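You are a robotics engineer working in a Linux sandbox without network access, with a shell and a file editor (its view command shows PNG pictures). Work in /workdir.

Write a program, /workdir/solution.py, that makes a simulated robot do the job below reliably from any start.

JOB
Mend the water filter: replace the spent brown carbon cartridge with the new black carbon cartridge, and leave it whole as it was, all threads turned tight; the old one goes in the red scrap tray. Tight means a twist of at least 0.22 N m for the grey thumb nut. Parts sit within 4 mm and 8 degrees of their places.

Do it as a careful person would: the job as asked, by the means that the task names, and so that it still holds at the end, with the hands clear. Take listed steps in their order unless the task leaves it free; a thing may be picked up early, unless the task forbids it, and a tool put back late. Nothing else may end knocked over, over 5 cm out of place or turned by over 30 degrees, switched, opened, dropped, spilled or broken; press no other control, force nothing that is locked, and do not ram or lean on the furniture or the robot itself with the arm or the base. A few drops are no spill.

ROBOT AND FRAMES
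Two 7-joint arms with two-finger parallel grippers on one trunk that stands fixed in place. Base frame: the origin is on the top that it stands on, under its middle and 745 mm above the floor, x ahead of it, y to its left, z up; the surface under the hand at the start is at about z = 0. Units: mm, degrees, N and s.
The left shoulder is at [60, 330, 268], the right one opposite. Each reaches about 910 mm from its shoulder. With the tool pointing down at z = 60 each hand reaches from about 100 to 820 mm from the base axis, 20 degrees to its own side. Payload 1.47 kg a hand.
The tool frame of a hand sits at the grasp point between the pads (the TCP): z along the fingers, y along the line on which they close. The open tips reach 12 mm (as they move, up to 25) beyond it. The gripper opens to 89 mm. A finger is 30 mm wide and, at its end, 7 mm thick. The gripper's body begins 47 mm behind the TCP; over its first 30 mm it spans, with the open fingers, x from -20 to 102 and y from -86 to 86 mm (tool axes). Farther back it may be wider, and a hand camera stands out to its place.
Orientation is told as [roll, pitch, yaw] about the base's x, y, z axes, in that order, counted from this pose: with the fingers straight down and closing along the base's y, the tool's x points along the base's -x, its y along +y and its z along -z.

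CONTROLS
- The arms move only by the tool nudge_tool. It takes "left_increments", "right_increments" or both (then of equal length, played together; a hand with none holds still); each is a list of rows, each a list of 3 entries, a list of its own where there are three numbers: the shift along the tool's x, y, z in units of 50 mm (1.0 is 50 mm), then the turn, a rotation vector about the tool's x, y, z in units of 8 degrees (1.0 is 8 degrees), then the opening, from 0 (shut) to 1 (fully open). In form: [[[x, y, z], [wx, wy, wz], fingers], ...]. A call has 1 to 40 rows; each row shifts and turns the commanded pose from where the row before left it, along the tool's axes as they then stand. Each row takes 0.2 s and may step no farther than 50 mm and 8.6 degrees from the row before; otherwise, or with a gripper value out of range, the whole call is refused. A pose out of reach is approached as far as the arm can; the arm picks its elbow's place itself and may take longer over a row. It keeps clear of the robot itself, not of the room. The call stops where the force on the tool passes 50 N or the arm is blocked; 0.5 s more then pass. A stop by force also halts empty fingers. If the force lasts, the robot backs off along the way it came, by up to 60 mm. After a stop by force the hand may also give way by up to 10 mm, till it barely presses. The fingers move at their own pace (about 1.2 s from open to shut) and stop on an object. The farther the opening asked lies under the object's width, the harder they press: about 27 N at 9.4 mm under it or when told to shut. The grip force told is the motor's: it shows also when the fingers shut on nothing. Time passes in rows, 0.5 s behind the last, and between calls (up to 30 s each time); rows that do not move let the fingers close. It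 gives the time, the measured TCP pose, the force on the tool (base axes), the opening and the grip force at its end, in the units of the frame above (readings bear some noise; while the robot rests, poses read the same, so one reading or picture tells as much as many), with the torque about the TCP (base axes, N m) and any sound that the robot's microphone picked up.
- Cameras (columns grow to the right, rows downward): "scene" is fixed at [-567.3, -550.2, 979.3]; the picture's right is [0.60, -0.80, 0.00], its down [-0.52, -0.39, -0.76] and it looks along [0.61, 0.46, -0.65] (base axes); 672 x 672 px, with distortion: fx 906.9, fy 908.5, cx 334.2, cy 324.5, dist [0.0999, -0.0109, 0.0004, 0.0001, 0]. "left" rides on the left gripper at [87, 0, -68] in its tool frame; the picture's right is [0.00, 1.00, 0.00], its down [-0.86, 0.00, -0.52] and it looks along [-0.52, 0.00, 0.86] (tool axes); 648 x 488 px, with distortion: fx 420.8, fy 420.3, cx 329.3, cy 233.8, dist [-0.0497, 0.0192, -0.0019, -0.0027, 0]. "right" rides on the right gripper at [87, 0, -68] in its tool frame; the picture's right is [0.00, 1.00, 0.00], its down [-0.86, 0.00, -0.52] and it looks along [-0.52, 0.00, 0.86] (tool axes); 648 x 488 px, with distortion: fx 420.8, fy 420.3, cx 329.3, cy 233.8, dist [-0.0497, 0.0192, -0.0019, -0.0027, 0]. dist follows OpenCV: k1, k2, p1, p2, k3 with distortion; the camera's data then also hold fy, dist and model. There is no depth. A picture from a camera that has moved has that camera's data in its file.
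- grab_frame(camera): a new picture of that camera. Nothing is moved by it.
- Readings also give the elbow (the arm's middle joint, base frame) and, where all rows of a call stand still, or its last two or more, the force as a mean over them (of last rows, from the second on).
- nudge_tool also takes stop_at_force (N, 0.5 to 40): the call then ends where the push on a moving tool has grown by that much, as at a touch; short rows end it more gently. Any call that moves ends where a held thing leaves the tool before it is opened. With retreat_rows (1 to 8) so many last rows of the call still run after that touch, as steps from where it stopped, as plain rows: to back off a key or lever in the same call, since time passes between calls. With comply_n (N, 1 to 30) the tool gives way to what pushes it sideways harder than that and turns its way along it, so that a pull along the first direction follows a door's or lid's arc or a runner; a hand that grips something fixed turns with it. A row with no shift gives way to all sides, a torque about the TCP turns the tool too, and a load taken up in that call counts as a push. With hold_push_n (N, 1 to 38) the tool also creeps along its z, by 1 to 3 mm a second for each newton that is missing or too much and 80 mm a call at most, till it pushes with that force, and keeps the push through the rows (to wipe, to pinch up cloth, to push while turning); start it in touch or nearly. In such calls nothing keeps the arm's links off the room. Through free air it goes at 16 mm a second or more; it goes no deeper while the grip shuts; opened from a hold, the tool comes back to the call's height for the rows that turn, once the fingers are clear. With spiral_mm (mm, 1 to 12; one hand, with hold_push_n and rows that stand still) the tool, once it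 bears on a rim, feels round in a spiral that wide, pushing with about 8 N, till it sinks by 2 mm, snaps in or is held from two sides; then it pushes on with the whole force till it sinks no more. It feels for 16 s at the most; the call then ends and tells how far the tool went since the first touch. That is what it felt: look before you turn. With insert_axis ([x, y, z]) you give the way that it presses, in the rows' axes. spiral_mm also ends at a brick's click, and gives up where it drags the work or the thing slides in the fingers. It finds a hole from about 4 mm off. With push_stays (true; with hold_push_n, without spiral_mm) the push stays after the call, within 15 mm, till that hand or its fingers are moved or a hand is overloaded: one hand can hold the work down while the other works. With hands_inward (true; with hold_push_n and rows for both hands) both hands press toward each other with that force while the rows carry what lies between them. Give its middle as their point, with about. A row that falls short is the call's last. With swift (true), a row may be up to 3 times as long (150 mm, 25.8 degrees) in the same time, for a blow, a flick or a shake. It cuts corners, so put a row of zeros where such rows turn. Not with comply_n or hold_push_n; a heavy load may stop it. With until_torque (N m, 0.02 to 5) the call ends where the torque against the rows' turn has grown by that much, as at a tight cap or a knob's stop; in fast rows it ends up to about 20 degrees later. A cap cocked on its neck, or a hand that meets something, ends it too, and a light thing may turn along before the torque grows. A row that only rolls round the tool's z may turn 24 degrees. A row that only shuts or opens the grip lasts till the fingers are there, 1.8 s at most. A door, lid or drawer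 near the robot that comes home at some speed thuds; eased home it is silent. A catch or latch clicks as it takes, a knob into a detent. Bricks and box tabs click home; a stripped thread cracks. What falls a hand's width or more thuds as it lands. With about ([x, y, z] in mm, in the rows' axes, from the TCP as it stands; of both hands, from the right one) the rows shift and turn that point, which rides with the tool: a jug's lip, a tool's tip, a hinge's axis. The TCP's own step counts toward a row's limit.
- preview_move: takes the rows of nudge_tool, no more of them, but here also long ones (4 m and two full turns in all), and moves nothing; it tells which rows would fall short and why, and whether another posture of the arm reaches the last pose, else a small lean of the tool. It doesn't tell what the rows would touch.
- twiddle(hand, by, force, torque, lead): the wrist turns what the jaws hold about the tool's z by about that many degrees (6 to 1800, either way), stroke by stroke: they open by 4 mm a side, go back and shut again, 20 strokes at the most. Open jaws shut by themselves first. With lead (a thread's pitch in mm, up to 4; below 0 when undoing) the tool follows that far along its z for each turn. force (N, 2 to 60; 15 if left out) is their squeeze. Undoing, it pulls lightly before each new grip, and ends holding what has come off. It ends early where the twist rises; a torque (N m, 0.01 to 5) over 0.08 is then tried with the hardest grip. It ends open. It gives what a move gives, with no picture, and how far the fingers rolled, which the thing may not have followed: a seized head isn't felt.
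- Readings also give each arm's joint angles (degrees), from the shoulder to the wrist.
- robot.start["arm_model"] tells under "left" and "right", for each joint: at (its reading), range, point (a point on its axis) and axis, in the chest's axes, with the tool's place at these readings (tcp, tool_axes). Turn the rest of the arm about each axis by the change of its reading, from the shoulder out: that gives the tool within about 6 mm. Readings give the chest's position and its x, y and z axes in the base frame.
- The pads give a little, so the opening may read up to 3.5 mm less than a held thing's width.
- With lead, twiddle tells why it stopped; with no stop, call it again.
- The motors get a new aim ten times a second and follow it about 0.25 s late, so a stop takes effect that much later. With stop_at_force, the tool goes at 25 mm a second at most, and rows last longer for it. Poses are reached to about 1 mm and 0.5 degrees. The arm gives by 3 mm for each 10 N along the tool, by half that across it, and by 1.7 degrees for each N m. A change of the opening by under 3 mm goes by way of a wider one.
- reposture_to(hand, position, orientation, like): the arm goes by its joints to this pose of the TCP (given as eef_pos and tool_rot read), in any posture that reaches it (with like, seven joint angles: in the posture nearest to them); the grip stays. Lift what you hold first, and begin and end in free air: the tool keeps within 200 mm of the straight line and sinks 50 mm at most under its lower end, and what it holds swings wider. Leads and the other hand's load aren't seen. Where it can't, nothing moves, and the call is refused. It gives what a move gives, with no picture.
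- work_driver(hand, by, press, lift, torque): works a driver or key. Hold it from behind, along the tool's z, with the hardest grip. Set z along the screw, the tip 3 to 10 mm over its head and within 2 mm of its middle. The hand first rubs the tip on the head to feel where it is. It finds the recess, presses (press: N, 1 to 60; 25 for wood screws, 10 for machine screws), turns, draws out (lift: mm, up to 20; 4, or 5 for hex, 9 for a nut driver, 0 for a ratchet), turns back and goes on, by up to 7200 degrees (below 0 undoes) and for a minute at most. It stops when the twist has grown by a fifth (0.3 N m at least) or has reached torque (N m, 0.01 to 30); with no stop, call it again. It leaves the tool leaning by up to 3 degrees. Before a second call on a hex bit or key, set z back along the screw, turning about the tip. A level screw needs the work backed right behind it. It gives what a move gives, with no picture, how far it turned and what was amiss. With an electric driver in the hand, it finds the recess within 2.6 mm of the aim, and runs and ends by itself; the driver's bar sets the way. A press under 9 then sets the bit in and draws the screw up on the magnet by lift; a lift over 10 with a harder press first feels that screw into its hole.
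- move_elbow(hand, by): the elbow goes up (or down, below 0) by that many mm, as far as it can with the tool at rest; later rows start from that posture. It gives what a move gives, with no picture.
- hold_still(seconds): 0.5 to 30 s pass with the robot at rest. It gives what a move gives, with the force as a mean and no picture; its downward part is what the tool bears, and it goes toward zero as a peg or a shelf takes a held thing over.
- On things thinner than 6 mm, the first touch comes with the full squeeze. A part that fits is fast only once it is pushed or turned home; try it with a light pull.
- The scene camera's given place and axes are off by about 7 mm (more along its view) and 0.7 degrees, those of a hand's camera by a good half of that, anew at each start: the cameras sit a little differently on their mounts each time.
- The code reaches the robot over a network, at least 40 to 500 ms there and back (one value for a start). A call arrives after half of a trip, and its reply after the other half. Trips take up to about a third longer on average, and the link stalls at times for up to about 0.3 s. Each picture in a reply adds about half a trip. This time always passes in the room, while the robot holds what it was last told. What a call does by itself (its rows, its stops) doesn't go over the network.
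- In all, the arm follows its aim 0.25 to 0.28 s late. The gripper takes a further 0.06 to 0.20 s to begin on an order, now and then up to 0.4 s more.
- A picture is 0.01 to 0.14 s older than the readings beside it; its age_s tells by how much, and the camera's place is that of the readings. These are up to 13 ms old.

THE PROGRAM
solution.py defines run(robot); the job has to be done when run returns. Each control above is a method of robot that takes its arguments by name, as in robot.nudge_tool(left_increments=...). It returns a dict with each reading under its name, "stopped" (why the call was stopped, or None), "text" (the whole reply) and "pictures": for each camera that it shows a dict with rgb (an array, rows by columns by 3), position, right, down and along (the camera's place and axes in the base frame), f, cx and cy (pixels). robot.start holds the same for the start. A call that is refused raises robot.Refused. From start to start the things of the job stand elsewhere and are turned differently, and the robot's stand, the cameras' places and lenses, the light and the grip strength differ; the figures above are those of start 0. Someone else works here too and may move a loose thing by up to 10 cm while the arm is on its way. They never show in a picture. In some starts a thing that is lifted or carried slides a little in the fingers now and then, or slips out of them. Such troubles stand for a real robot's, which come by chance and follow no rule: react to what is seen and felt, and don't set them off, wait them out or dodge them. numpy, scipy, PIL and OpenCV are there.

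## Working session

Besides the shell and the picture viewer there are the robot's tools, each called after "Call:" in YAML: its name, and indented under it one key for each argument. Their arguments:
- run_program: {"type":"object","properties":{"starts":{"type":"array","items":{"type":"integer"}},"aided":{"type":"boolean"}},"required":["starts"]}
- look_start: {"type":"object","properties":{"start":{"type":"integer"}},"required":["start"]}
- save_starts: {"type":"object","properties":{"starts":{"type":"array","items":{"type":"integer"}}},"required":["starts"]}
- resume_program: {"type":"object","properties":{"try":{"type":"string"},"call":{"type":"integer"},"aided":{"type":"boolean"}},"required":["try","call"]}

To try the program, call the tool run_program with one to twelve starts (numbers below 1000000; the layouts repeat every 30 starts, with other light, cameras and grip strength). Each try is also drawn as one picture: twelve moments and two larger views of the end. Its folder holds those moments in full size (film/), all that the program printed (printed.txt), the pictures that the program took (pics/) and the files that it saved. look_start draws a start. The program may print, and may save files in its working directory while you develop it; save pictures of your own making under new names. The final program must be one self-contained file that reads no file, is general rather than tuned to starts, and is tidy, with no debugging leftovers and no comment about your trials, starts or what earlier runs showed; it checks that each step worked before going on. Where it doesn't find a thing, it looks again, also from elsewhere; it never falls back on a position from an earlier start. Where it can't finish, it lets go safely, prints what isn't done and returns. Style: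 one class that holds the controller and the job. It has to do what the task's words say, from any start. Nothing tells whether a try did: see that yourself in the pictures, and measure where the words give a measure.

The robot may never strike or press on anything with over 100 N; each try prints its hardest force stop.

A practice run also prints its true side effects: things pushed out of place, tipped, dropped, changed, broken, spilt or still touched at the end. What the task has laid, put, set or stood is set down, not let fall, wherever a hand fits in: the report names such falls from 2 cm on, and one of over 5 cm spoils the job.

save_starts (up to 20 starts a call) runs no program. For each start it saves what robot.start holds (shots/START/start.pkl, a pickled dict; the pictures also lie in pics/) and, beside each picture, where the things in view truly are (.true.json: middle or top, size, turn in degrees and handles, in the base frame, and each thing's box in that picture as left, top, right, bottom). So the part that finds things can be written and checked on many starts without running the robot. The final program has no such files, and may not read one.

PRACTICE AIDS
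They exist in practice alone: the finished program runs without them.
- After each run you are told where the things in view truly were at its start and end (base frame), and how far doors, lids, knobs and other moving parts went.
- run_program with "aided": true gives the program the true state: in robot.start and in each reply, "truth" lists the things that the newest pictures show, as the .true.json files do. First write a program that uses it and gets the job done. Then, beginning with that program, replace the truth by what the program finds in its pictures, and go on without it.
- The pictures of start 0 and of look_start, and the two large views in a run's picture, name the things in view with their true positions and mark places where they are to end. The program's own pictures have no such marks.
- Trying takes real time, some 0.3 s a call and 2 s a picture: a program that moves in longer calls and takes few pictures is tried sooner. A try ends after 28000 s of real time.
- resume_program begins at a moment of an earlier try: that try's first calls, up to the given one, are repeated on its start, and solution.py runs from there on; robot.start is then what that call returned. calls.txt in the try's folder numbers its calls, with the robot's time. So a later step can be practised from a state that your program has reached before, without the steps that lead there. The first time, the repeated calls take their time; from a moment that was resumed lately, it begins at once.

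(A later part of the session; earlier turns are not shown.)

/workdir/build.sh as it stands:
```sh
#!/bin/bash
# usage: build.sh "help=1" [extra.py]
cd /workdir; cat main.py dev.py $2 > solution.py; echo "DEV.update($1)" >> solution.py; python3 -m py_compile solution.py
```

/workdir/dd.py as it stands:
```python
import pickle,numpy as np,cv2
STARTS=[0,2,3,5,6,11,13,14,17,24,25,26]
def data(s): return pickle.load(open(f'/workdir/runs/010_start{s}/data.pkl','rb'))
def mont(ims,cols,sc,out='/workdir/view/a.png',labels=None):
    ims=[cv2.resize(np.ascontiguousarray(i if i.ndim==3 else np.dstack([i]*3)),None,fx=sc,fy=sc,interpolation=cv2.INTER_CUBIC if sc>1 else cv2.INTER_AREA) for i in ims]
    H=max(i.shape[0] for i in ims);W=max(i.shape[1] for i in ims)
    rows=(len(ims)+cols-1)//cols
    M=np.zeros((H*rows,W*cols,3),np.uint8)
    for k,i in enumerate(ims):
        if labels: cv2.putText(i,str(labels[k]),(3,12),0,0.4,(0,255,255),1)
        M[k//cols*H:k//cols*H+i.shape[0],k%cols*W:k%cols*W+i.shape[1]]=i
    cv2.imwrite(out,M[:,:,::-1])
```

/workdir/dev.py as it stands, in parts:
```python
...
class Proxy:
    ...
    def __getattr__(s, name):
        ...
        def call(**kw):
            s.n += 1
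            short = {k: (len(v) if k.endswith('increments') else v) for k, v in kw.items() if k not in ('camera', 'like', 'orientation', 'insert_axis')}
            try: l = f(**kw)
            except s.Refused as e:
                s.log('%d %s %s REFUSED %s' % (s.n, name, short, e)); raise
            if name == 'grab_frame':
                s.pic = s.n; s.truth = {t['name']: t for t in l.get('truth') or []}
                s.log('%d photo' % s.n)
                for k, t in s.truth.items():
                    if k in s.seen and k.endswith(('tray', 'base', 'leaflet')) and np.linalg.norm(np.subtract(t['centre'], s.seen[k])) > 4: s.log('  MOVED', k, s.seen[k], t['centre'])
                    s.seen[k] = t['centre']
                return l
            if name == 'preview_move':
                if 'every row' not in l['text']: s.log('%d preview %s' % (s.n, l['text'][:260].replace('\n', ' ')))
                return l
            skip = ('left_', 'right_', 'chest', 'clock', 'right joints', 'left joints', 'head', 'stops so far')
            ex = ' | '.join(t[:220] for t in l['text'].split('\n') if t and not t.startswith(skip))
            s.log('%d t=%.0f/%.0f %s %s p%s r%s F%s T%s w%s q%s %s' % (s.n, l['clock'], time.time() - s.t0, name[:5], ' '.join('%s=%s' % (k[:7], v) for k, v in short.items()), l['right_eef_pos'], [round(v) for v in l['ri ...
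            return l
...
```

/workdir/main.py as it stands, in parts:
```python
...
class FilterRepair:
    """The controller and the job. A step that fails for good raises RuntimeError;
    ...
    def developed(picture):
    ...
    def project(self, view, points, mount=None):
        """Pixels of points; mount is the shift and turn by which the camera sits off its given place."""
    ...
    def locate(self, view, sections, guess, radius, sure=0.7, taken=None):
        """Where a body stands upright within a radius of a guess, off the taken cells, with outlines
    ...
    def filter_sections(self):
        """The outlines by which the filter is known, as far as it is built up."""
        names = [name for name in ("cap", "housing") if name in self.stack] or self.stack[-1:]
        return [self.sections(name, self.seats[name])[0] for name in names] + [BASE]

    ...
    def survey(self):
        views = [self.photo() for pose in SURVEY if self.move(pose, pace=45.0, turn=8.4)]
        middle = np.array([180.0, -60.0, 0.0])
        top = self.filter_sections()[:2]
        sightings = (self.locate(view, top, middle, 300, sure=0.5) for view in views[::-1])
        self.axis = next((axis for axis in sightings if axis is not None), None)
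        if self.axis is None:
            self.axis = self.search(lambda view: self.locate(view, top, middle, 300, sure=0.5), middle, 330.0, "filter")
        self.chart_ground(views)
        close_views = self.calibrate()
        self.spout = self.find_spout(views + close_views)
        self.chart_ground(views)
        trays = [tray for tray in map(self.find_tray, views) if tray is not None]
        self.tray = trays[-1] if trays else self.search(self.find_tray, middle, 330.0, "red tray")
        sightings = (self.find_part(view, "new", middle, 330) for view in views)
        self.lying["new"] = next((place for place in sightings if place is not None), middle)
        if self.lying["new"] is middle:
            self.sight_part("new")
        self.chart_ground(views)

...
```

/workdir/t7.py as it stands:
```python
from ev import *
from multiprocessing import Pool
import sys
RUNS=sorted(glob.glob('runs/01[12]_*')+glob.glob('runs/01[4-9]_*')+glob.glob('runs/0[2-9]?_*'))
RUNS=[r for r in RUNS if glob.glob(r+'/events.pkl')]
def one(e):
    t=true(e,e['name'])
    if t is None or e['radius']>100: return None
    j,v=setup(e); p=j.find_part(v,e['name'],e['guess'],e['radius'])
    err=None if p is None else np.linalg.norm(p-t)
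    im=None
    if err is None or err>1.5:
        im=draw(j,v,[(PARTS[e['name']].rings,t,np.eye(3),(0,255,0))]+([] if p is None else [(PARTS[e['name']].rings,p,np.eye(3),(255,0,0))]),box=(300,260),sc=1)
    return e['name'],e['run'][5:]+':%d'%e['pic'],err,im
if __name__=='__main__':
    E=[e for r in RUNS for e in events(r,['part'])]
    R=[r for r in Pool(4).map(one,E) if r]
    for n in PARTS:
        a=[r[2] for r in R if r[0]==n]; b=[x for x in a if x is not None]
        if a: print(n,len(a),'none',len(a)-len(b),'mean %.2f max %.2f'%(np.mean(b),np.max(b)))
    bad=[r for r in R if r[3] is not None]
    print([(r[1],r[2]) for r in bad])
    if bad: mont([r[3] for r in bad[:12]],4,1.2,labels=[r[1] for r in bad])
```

```bash
cd /workdir && cat > t12.py <<'E'
from t9 import *
for s in STARTS:
    d=data(s); T={t['name']:t for e in d for t in e['truth']}; F=np.array(T['yellow end cap']['centre'])
    j=FilterRepair(SimpleNamespace(start=d[0]['read'])); vs=[j.developed(e['pic']) for e in d[:3]]; middle=np.array([180.,-60,0]); o=[]
    for v in vs:
        a=j.locate(v,j.filter_sections()[:2],middle,300,sure=0.5); b=j.locate(v,j.filter_sections()[1:2],middle,300,sure=0.5)
        o.append(([None if p is None else round(float(np.linalg.norm((p-F)[:2]))) for p in (a,b)],j.project(v,F).round().astype(int).tolist()))
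    print(s,o)
E
python3 t12.py
```

```text
0 [([None, None], [90, -166]), ([None, 2], [434, -5]), ([2, 2], [177, 143])]
2 [([None, None], [113, -67]), ([3, 3], [390, 87]), ([4, 4], [95, 201])]
3 [([None, None], [139, -238]), ([None, 6], [517, -23]), ([3, 3], [264, 168])]
5 [([None, None], [120, -197]), ([None, 1], [478, -9]), ([2, 2], [220, 162])]
6 [([None, None], [162, -25]), ([6, 6], [401, 155]), ([6, 6], [69, 264])]
11 [([None, None], [45, -29]), ([3, 3], [313, 70]), ([2, 2], [34, 152])]
13 [([None, None], [126, -246]), ([None, None], [512, -37]), ([2, 1], [266, 151])]
14 [([None, None], [148, -181]), ([6, 6], [490, 19]), ([4, 4], [218, 194])]
17 [([None, None], [97, -121]), ([5, 5], [413, 35]), ([8, 8], [141, 164])]
24 [([5, 5], [123, -1]), ([3, 3], [355, 146]), ([4, 4], [35, 235])]
25 [([None, None], [-92, -15]), ([20, 6], [196, -2]), ([None, 7], [-24, 26])]
26 [([None, None], [118, -199]), ([None, 11], [482, -11]), ([4, 4], [227, 161])]
```

```bash
cd /workdir && sed -i 's/top = self.filter_sections()\[:2\]/lid = self.sections("housing", PARTS["housing"].seat)[:1]/; s/self.locate(view, top, middle, 300, sure=0.5)/self.locate(view, lid, middle, 300, sure=0.5)/' main.py && grep -n "sure=0.5)" main.py && ./build.sh ""
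```

```text
762:        sightings = (self.locate(view, lid, middle, 300, sure=0.5) for view in views[::-1])
765:            self.axis = self.search(lambda view: self.locate(view, lid, middle, 300, sure=0.5), middle, 330.0, "filter")
```

Call:
run_program:
  starts: [73,77,65,55,56,40,39,42]
  aided: true

```text
start 73: the program ran to its end; ended at 11 s after 6 calls; force stops 0; side effects: none; picture: runs/014_start73/film.png
truly, at the start (base frame, mm): water filter base middle [175.0, 54.0, 91.0], turned -125.0 degrees; blue mineral cartridge middle [166.0, 60.0, 47.0], turned -125.0 degrees; new black carbon cartridge middle [25.0, -198.0, 15.0], turned 137.0 degrees; orange spacer disc middle [166.0, 60.0, 98.0], turned -125.0 degrees; white pleated cartridge middle [166.0, 60.0, 119.0], turned -125.0 degrees; clear filter housing middle [166.0, 60.0, 94.0], turned -125.0 degrees; grey thumb nut middle [166.0, 60.0, 163.0], turned -125.0 degrees; yellow end cap middle [166.0, 60.0, 180.0], turned -125.0 degrees; spent brown carbon cartridge middle [166.0, 60.0, 77.0], turned -125.0 degrees; purifier scrap top [213.0, 261.0, 4.0], turned -81.0 degrees; water filter leaflet middle [438.0, 119.0, 133.0], turned -84.0 degrees; red scrap tray middle [213.0, 261.0, 6.0], turned -81.0 degrees; green tray middle [224.0, -144.0, 6.0], turned -97.0 degrees
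truly, at the end (base frame, mm): water filter base middle [175.0, 54.0, 91.0], turned -125.0 degrees; blue mineral cartridge middle [166.0, 60.0, 47.0], turned -125.0 degrees; new black carbon cartridge middle [25.0, -198.0, 15.0], turned 137.0 degrees; orange spacer disc middle [166.0, 60.0, 98.0], turned -125.0 degrees; white pleated cartridge middle [166.0, 60.0, 119.0], turned -125.0 degrees; clear filter housing middle [166.0, 60.0, 94.0], turned -125.0 degrees; grey thumb nut middle [166.0, 60.0, 163.0], turned -125.0 degrees; yellow end cap middle [166.0, 60.0, 180.0], turned -125.0 degrees; spent brown carbon cartridge middle [166.0, 60.0, 77.0], turned -125.0 degrees; purifier scrap top [213.0, 261.0, 4.0], turned -81.0 degrees
(); s.log('  SURVEY axis', s.axis.round(1), 'spout', s.spout, 'tray', s.tray.round(), 'new', s.lying['new'].round(1))
    ~~~~~~~~~~~~~~^^
  File "solution.py", line 759, in survey
    views = [self.photo() for pose in SURVEY if self.move(pose, pace=45.0, turn=8.4)]
             ~~~~~~~~~~^^
  File "solution.py", line 455, in photo
    return self.developed(self.robot.grab_frame(camera="right")["pictures"]["right"])
                          ~~~~~~~~~~~~~~~~~~~~~^^^^^^^^^^^^^^^^
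  File "solution.py", line 1201, in call
    s.seen[k] = t['centre']
                ~^^^^^^^^^^
KeyError: 'centre'

start 77: the program ran to its end; ended at 9 s after 6 calls; force stops 0; side effects: none; picture: runs/014_start77/film.png
truly, at the start (base frame, mm): water filter base middle [170.0, -38.0, 91.0], turned -63.0 degrees; blue mineral cartridge middle [160.0, -43.0, 47.0], turned -63.0 degrees; new black carbon cartridge middle [48.0, -216.0, 15.0], turned 135.0 degrees; orange spacer disc middle [160.0, -43.0, 98.0], turned -63.0 degrees; white pleated cartridge middle [160.0, -43.0, 119.0], turned -63.0 degrees; clear filter housing middle [160.0, -43.0, 94.0], turned -63.0 degrees; grey thumb nut middle [160.0, -43.0, 163.0], turned -63.0 degrees; yellow end cap middle [160.0, -43.0, 180.0], turned -63.0 degrees; spent brown carbon cartridge middle [160.0, -43.0, 77.0], turned -63.0 degrees; purifier scrap top [220.0, 228.0, 4.0], turned -92.0 degrees; water filter leaflet middle [407.0, 21.0, 133.0], turned -88.0 degrees; green tray middle [219.0, -265.0, 6.0], turned -89.0 degrees; red scrap tray middle [220.0, 228.0, 6.0], turned -92.0 degrees
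truly, at the end (base frame, mm): water filter base middle [170.0, -38.0, 91.0], turned -63.0 degrees; blue mineral cartridge middle [160.0, -43.0, 47.0], turned -63.0 degrees; new black carbon cartridge middle [48.0, -216.0, 15.0], turned 135.0 degrees; orange spacer disc middle [160.0, -43.0, 98.0], turned -63.0 degrees; white pleated cartridge middle [160.0, -43.0, 119.0], turned -63.0 degrees; clear filter housing middle [160.0, -43.0, 94.0], turned -63.0 degrees; grey thumb nut middle [160.0, -43.0, 163.0], turned -63.0 degrees; yellow end cap middle [160.0, -43.0, 180.0], turned -63.0 degrees; spent brown carbon cartridge middle [160.0, -43.0, 77.0], turned -63.0 degrees; purifier scrap top [220.0, 228.0, 4.0], turned -92.0 degrees; green tray middle [219.0, -265.0, 6.0], turned -89.0 degrees
(); s.log('  SURVEY axis', s.axis.round(1), 'spout', s.spout, 'tray', s.tray.round(), 'new', s.lying['new'].round(1))
    ~~~~~~~~~~~~~~^^
  File "solution.py", line 759, in survey
    views = [self.photo() for pose in SURVEY if self.move(pose, pace=45.0, turn=8.4)]
             ~~~~~~~~~~^^
  File "solution.py", line 455, in photo
    return self.developed(self.robot.grab_frame(camera="right")["pictures"]["right"])
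                          ~~~~~~~~~~~~~~~~~~~~~^^^^^^^^^^^^^^^^
  File "solution.py", line 1201, in call
    s.seen[k] = t['centre']
                ~^^^^^^^^^^
KeyError: 'centre'

start 65: the program ran to its end; ended at 10 s after 6 calls; force stops 0; side effects: none; picture: runs/014_start65/film.png
truly, at the start (base frame, mm): water filter base middle [170.0, 11.0, 91.0], turned -157.0 degrees; blue mineral cartridge middle [166.0, 22.0, 47.0], turned -157.0 degrees; new black carbon cartridge middle [283.0, -292.0, 19.0], turned -30.0 degrees; clear filter housing middle [166.0, 22.0, 94.0], turned -157.0 degrees; grey thumb nut middle [166.0, 22.0, 163.0], turned -157.0 degrees; yellow end cap middle [166.0, 22.0, 180.0], turned -157.0 degrees; purifier scrap top [274.0, 239.0, 4.0], turned -101.0 degrees; water filter leaflet middle [495.0, 50.0, 133.0], turned -90.0 degrees; green tray middle [252.0, -262.0, 6.0], turned -88.0 degrees; red scrap tray middle [274.0, 239.0, 6.0], turned -101.0 degrees
truly, at the end (base frame, mm): water filter base middle [170.0, 11.0, 91.0], turned -157.0 degrees; blue mineral cartridge middle [166.0, 22.0, 47.0], turned -157.0 degrees; new black carbon cartridge middle [283.0, -292.0, 19.0], turned -30.0 degrees; clear filter housing middle [166.0, 22.0, 94.0], turned -157.0 degrees; grey thumb nut middle [166.0, 22.0, 163.0], turned -157.0 degrees; yellow end cap middle [166.0, 22.0, 180.0], turned -157.0 degrees; purifier scrap top [274.0, 239.0, 4.0], turned -101.0 degrees; green tray middle [252.0, -262.0, 6.0], turned -88.0 degrees
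(); s.log('  SURVEY axis', s.axis.round(1), 'spout', s.spout, 'tray', s.tray.round(), 'new', s.lying['new'].round(1))
    ~~~~~~~~~~~~~~^^
  File "solution.py", line 759, in survey
    views = [self.photo() for pose in SURVEY if self.move(pose, pace=45.0, turn=8.4)]
             ~~~~~~~~~~^^
  File "solution.py", line 455, in photo
    return self.developed(self.robot.grab_frame(camera="right")["pictures"]["right"])
                          ~~~~~~~~~~~~~~~~~~~~~^^^^^^^^^^^^^^^^
  File "solution.py", line 1201, in call
    s.seen[k] = t['centre']
                ~^^^^^^^^^^
KeyError: 'centre'

start 55: the program ran to its end; ended at 13 s after 6 calls; force stops 0; side effects: none; picture: runs/014_start55/film.png
truly, at the start (base frame, mm): water filter base middle [32.0, -163.0, 91.0], turned -110.0 degrees; blue mineral cartridge middle [21.0, -159.0, 47.0], turned -110.0 degrees; new black carbon cartridge middle [196.0, -195.0, 15.0], turned 115.0 degrees; orange spacer disc middle [21.0, -159.0, 98.0], turned -110.0 degrees; white pleated cartridge middle [21.0, -159.0, 119.0], turned -110.0 degrees; clear filter housing middle [21.0, -159.0, 94.0], turned -110.0 degrees; grey thumb nut middle [21.0, -159.0, 163.0], turned -110.0 degrees; yellow end cap middle [21.0, -159.0, 180.0], turned -110.0 degrees; spent brown carbon cartridge middle [21.0, -159.0, 77.0], turned -110.0 degrees; purifier scrap top [218.0, 103.0, 4.0], turned -99.0 degrees; water filter leaflet middle [428.0, -67.0, 133.0], turned -90.0 degrees; red scrap tray middle [218.0, 103.0, 6.0], turned -99.0 degrees; green tray middle [214.0, -311.0, 6.0], turned -94.0 degrees
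truly, at the end (base frame, mm): water filter base middle [32.0, -163.0, 91.0], turned -110.0 degrees; blue mineral cartridge middle [21.0, -159.0, 47.0], turned -110.0 degrees; new black carbon cartridge middle [196.0, -195.0, 15.0], turned 115.0 degrees; orange spacer disc middle [21.0, -159.0, 98.0], turned -110.0 degrees; white pleated cartridge middle [21.0, -159.0, 119.0], turned -110.0 degrees; clear filter housing middle [21.0, -159.0, 94.0], turned -110.0 degrees; grey thumb nut middle [21.0, -159.0, 163.0], turned -110.0 degrees; yellow end cap middle [21.0, -159.0, 180.0], turned -110.0 degrees; spent brown carbon cartridge middle [21.0, -159.0, 77.0], turned -110.0 degrees; purifier scrap top [218.0, 103.0, 4.0], turned -99.0 degrees; water filter leaflet middle [428.0, -67.0, 133.0], turned -90.0 degrees; green tray middle [214.0, -311.0, 6.0], turned -94.0 degrees
(); s.log('  SURVEY axis', s.axis.round(1), 'spout', s.spout, 'tray', s.tray.round(), 'new', s.lying['new'].round(1))
    ~~~~~~~~~~~~~~^^
  File "solution.py", line 759, in survey
    views = [self.photo() for pose in SURVEY if self.move(pose, pace=45.0, turn=8.4)]
             ~~~~~~~~~~^^
  File "solution.py", line 455, in photo
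    return self.developed(self.robot.grab_frame(camera="right")["pictures"]["right"])
                          ~~~~~~~~~~~~~~~~~~~~~^^^^^^^^^^^^^^^^
  File "solution.py", line 1201, in call
    s.seen[k] = t['centre']
                ~^^^^^^^^^^
KeyError: 'centre'

start 56: the program ran to its end; ended at 9 s after 6 calls; force stops 0; side effects: none; picture: runs/014_start56/film.png
truly, at the start (base frame, mm): water filter base middle [174.0, 35.0, 91.0], turned -39.0 degrees; blue mineral cartridge middle [167.0, 26.0, 47.0], turned -39.0 degrees; new black carbon cartridge middle [27.0, -199.0, 15.0], turned -83.0 degrees; clear filter housing middle [167.0, 26.0, 94.0], turned -39.0 degrees; grey thumb nut middle [167.0, 26.0, 163.0], turned -39.0 degrees; yellow end cap middle [167.0, 26.0, 180.0], turned -39.0 degrees; spent brown carbon cartridge middle [167.0, 26.0, 77.0], turned -39.0 degrees; purifier scrap top [211.0, 240.0, 4.0], turned -90.0 degrees; water filter leaflet middle [412.0, 127.0, 133.0], turned -85.0 degrees; red scrap tray middle [211.0, 240.0, 6.0], turned -90.0 degrees
truly, at the end (base frame, mm): water filter base middle [174.0, 35.0, 91.0], turned -39.0 degrees; blue mineral cartridge middle [167.0, 26.0, 47.0], turned -39.0 degrees; new black carbon cartridge middle [27.0, -199.0, 15.0], turned -83.0 degrees; clear filter housing middle [167.0, 26.0, 94.0], turned -39.0 degrees; grey thumb nut middle [167.0, 26.0, 163.0], turned -39.0 degrees; yellow end cap middle [167.0, 26.0, 180.0], turned -39.0 degrees; spent brown carbon cartridge middle [167.0, 26.0, 77.0], turned -39.0 degrees; purifier scrap top [211.0, 240.0, 4.0], turned -90.0 degrees
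(); s.log('  SURVEY axis', s.axis.round(1), 'spout', s.spout, 'tray', s.tray.round(), 'new', s.lying['new'].round(1))
    ~~~~~~~~~~~~~~^^
  File "solution.py", line 759, in survey
    views = [self.photo() for pose in SURVEY if self.move(pose, pace=45.0, turn=8.4)]
             ~~~~~~~~~~^^
  File "solution.py", line 455, in photo
    return self.developed(self.robot.grab_frame(camera="right")["pictures"]["right"])
                          ~~~~~~~~~~~~~~~~~~~~~^^^^^^^^^^^^^^^^
  File "solution.py", line 1201, in call
    s.seen[k] = t['centre']
                ~^^^^^^^^^^
KeyError: 'centre'

start 40: the program ran to its end; ended at 10 s after 6 calls; force stops 0; side effects: none; picture: runs/014_start40/film.png
truly, at the start (base frame, mm): water filter base middle [142.0, 36.0, 91.0], turned -84.0 degrees; blue mineral cartridge middle [130.0, 35.0, 47.0], turned -84.0 degrees; new black carbon cartridge middle [164.0, -138.0, 15.0], turned 112.0 degrees; orange spacer disc middle [130.0, 35.0, 98.0], turned -84.0 degrees; white pleated cartridge middle [130.0, 35.0, 119.0], turned -84.0 degrees; clear filter housing middle [130.0, 35.0, 94.0], turned -84.0 degrees; grey thumb nut middle [130.0, 35.0, 163.0], turned -84.0 degrees; yellow end cap middle [130.0, 35.0, 180.0], turned -84.0 degrees; spent brown carbon cartridge middle [130.0, 35.0, 77.0], turned -84.0 degrees; purifier scrap top [271.0, 282.0, 4.0], turned -86.0 degrees; water filter leaflet middle [502.0, 33.0, 133.0], turned -91.0 degrees; green tray middle [274.0, -180.0, 6.0], turned -96.0 degrees; red scrap tray middle [271.0, 282.0, 6.0], turned -86.0 degrees
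truly, at the end (base frame, mm): water filter base middle [142.0, 36.0, 91.0], turned -84.0 degrees; blue mineral cartridge middle [130.0, 35.0, 47.0], turned -84.0 degrees; new black carbon cartridge middle [164.0, -138.0, 15.0], turned 112.0 degrees; orange spacer disc middle [130.0, 35.0, 98.0], turned -84.0 degrees; white pleated cartridge middle [130.0, 35.0, 119.0], turned -84.0 degrees; clear filter housing middle [130.0, 35.0, 94.0], turned -84.0 degrees; grey thumb nut middle [130.0, 35.0, 163.0], turned -84.0 degrees; yellow end cap middle [130.0, 35.0, 180.0], turned -84.0 degrees; spent brown carbon cartridge middle [130.0, 35.0, 77.0], turned -84.0 degrees; purifier scrap top [271.0, 282.0, 4.0], turned -86.0 degrees
(); s.log('  SURVEY axis', s.axis.round(1), 'spout', s.spout, 'tray', s.tray.round(), 'new', s.lying['new'].round(1))
    ~~~~~~~~~~~~~~^^
  File "solution.py", line 759, in survey
    views = [self.photo() for pose in SURVEY if self.move(pose, pace=45.0, turn=8.4)]
             ~~~~~~~~~~^^
  File "solution.py", line 455, in photo
    return self.developed(self.robot.grab_frame(camera="right")["pictures"]["right"])
                          ~~~~~~~~~~~~~~~~~~~~~^^^^^^^^^^^^^^^^
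  File "solution.py", line 1201, in call
    s.seen[k] = t['centre']
                ~^^^^^^^^^^
KeyError: 'centre'

start 39: the program ran to its end; ended at 10 s after 6 calls; force stops 0; side effects: none; picture: runs/014_start39/film.png
truly, at the start (base frame, mm): water filter base middle [192.0, 68.0, 91.0], turned -108.0 degrees; blue mineral cartridge middle [181.0, 72.0, 47.0], turned -108.0 degrees; orange spacer disc middle [181.0, 72.0, 98.0], turned -108.0 degrees; white pleated cartridge middle [181.0, 72.0, 119.0], turned -108.0 degrees; clear filter housing middle [181.0, 72.0, 94.0], turned -108.0 degrees; grey thumb nut middle [181.0, 72.0, 163.0], turned -108.0 degrees; yellow end cap middle [181.0, 72.0, 180.0], turned -108.0 degrees; spent brown carbon cartridge middle [181.0, 72.0, 77.0], turned -108.0 degrees; purifier scrap top [230.0, 283.0, 4.0], turned -100.0 degrees; water filter leaflet middle [442.0, 80.0, 133.0], turned -96.0 degrees; red scrap tray middle [230.0, 283.0, 6.0], turned -100.0 degrees
truly, at the end (base frame, mm): water filter base middle [192.0, 68.0, 91.0], turned -108.0 degrees; blue mineral cartridge middle [181.0, 72.0, 47.0], turned -108.0 degrees; new black carbon cartridge middle [210.0, -76.0, 15.0], turned -54.0 degrees; orange spacer disc middle [181.0, 72.0, 98.0], turned -108.0 degrees; white pleated cartridge middle [181.0, 72.0, 119.0], turned -108.0 degrees; clear filter housing middle [181.0, 72.0, 94.0], turned -108.0 degrees; grey thumb nut middle [181.0, 72.0, 163.0], turned -108.0 degrees; yellow end cap middle [181.0, 72.0, 180.0], turned -108.0 degrees; spent brown carbon cartridge middle [181.0, 72.0, 77.0], turned -108.0 degrees; purifier scrap top [230.0, 283.0, 4.0], turned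 -100.0 degrees
(); s.log('  SURVEY axis', s.axis.round(1), 'spout', s.spout, 'tray', s.tray.round(), 'new', s.lying['new'].round(1))
    ~~~~~~~~~~~~~~^^
  File "solution.py", line 759, in survey
    views = [self.photo() for pose in SURVEY if self.move(pose, pace=45.0, turn=8.4)]
             ~~~~~~~~~~^^
  File "solution.py", line 455, in photo
    return self.developed(self.robot.grab_frame(camera="right")["pictures"]["right"])
                          ~~~~~~~~~~~~~~~~~~~~~^^^^^^^^^^^^^^^^
  File "solution.py", line 1201, in call
    s.seen[k] = t['centre']
                ~^^^^^^^^^^
KeyError: 'centre'

start 42: the program ran to its end; ended at 13 s after 9 calls; force stops 0; side effects: none; picture: runs/014_start42/film.png
truly, at the start (base frame, mm): water filter base middle [215.0, -22.0, 91.0], turned -116.0 degrees; blue mineral cartridge middle [205.0, -17.0, 47.0], turned -116.0 degrees; new black carbon cartridge middle [32.0, -159.0, 15.0], turned -152.0 degrees; orange spacer disc middle [205.0, -17.0, 98.0], turned -116.0 degrees; white pleated cartridge middle [205.0, -17.0, 119.0], turned -116.0 degrees; clear filter housing middle [205.0, -17.0, 94.0], turned -116.0 degrees; grey thumb nut middle [205.0, -17.0, 163.0], turned -116.0 degrees; yellow end cap middle [205.0, -17.0, 180.0], turned -116.0 degrees; spent brown carbon cartridge middle [205.0, -17.0, 77.0], turned -116.0 degrees; water filter leaflet middle [474.0, 67.0, 133.0], turned -98.0 degrees; green tray middle [228.0, -243.0, 6.0], turned -89.0 degrees; red scrap tray middle [263.0, 234.0, 6.0], turned -91.0 degrees
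truly, at the end (base frame, mm): water filter base middle [215.0, -22.0, 91.0], turned -116.0 degrees; blue mineral cartridge middle [205.0, -17.0, 47.0], turned -116.0 degrees; new black carbon cartridge middle [32.0, -159.0, 15.0], turned -152.0 degrees; orange spacer disc middle [205.0, -17.0, 98.0], turned -116.0 degrees; white pleated cartridge middle [205.0, -17.0, 119.0], turned -116.0 degrees; clear filter housing middle [205.0, -17.0, 94.0], turned -116.0 degrees; grey thumb nut middle [205.0, -17.0, 163.0], turned -116.0 degrees; yellow end cap middle [205.0, -17.0, 180.0], turned -116.0 degrees; spent brown carbon cartridge middle [205.0, -17.0, 77.0], turned -116.0 degrees; purifier scrap top [263.0, 234.0, 4.0], turned -91.0 degrees; green tray middle [228.0, -243.0, 6.0], turned -89.0 degrees
(); s.log('  SURVEY axis', s.axis.round(1), 'spout', s.spout, 'tray', s.tray.round(), 'new', s.lying['new'].round(1))
    ~~~~~~~~~~~~~~^^
  File "solution.py", line 759, in survey
    views = [self.photo() for pose in SURVEY if self.move(pose, pace=45.0, turn=8.4)]
             ~~~~~~~~~~^^
  File "solution.py", line 455, in photo
    return self.developed(self.robot.grab_frame(camera="right")["pictures"]["right"])
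                          ~~~~~~~~~~~~~~~~~~~~~^^^^^^^^^^^^^^^^
  File "solution.py", line 1201, in call
    s.seen[k] = t['centre']
                ~^^^^^^^^^^
KeyError: 'centre'
```

```bash
cd /workdir && rm -rf runs/014_*; sed -i "s/                for k, t in s.truth.items():/                for k, t in [i for i in s.truth.items() if 'centre' in i[1]]:/" dev.py && ./build.sh "until=1" && grep -A3 -E "^--- 9 " truth_all.txt | cut -c1-100; grep -A12 -E "^--- 9 " truth_all.txt | grep -i new
```

```text
--- 9 [327.2, 327.5, 393.7] [0.0, 0.0, 0.0] [391.7, 6.5, 412.5] [0.0, 0.0, 0.0] [-0.1, -0.0, 268.0] 
    new black carbon cartridge [210.0, -76.0, 15.0] [56.0, 56.0, 30.0] -54.0 [0.0, 30.0]
    purifier scrap [230.0, 283.0, 4.0] [124.0, 124.0] -100.0 None
    red scrap tray [230.0, 283.0, 6.0] [130.0, 130.0, 12.0] -100.0 [0.0, 12.0]
    new black carbon cartridge [210.0, -76.0, 15.0] [56.0, 56.0, 30.0] -54.0 [0.0, 30.0]
```

Call:
run_program:
  starts: [55]
  aided: true

```text
start 55: the program ran to its end; ended at 81 s after 55 calls; force stops 0; side effects: none; picture: runs/015_start55/film.png
truly, at the start (base frame, mm): water filter base middle [32.0, -163.0, 91.0], turned -110.0 degrees; blue mineral cartridge middle [21.0, -159.0, 47.0], turned -110.0 degrees; new black carbon cartridge middle [196.0, -195.0, 15.0], turned 115.0 degrees; orange spacer disc middle [21.0, -159.0, 98.0], turned -110.0 degrees; white pleated cartridge middle [21.0, -159.0, 119.0], turned -110.0 degrees; clear filter housing middle [21.0, -159.0, 94.0], turned -110.0 degrees; grey thumb nut middle [21.0, -159.0, 163.0], turned -110.0 degrees; yellow end cap middle [21.0, -159.0, 180.0], turned -110.0 degrees; spent brown carbon cartridge middle [21.0, -159.0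, 77.0], turned -110.0 degrees; purifier scrap top [218.0, 103.0, 4.0], turned -99.0 degrees; water filter leaflet middle [428.0, -67.0, 133.0], turned -90.0 degrees; red scrap tray middle [218.0, 103.0, 6.0], turned -99.0 degrees; green tray middle [214.0, -311.0, 6.0], turned -94.0 degrees
truly, at the end (base frame, mm): water filter base middle [32.0, -163.0, 91.0], turned -110.0 degrees; blue mineral cartridge middle [21.0, -159.0, 47.0], turned -110.0 degrees; new black carbon cartridge middle [196.0, -195.0, 15.0], turned 115.0 degrees; orange spacer disc middle [21.0, -159.0, 98.0], turned -110.0 degrees; white pleated cartridge middle [21.0, -159.0, 119.0], turned -110.0 degrees; clear filter housing middle [21.0, -159.0, 94.0], turned -110.0 degrees; grey thumb nut middle [21.0, -159.0, 163.0], turned -110.0 degrees; yellow end cap middle [152.0, -88.0, 8.0], turned 136.0 degrees; spent brown carbon cartridge middle [21.0, -159.0, 77.0], turned -110.0 degrees; purifier scrap top [218.0, 103.0, 4.0], turned -99.0 degrees; red scrap tray middle [218.0, 103.0, 6.0], turned -99.0 degrees; green tray middle [214.0, -311.0, 6.0], turned -94.0 degrees; water filter leaflet middle [428.0, -67.0, 133.0], turned -90.0 degrees
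Stopped: dev stop. Not done: take off the end cap; take off the thumb nut; take off the housing; take off the white cartridge; take off the orange spacer; put the brown cartridge in the red tray; fit the black cartridge; fit the orange spacer; fit the white cartridge; fit the housing; fit the thumb nut; fit the end cap.
```

```bash
cd /workdir && cat build.sh && ./build.sh "" && wc -l main.py dev.py solution.py && tail -5 solution.py
```

```text
#!/bin/bash
# usage: build.sh "help=1" [extra.py]
cd /workdir; cat main.py dev.py $2 > solution.py; echo "DEV.update($1)" >> solution.py; python3 -m py_compile solution.py
  1179 main.py
   107 dev.py
  1287 solution.py
  2573 total
    d = Dev(robot)
    try: d.work()
    except Exception:
        d.log(traceback.format_exc()); print(traceback.format_exc()[-600:])
DEV.update()
```

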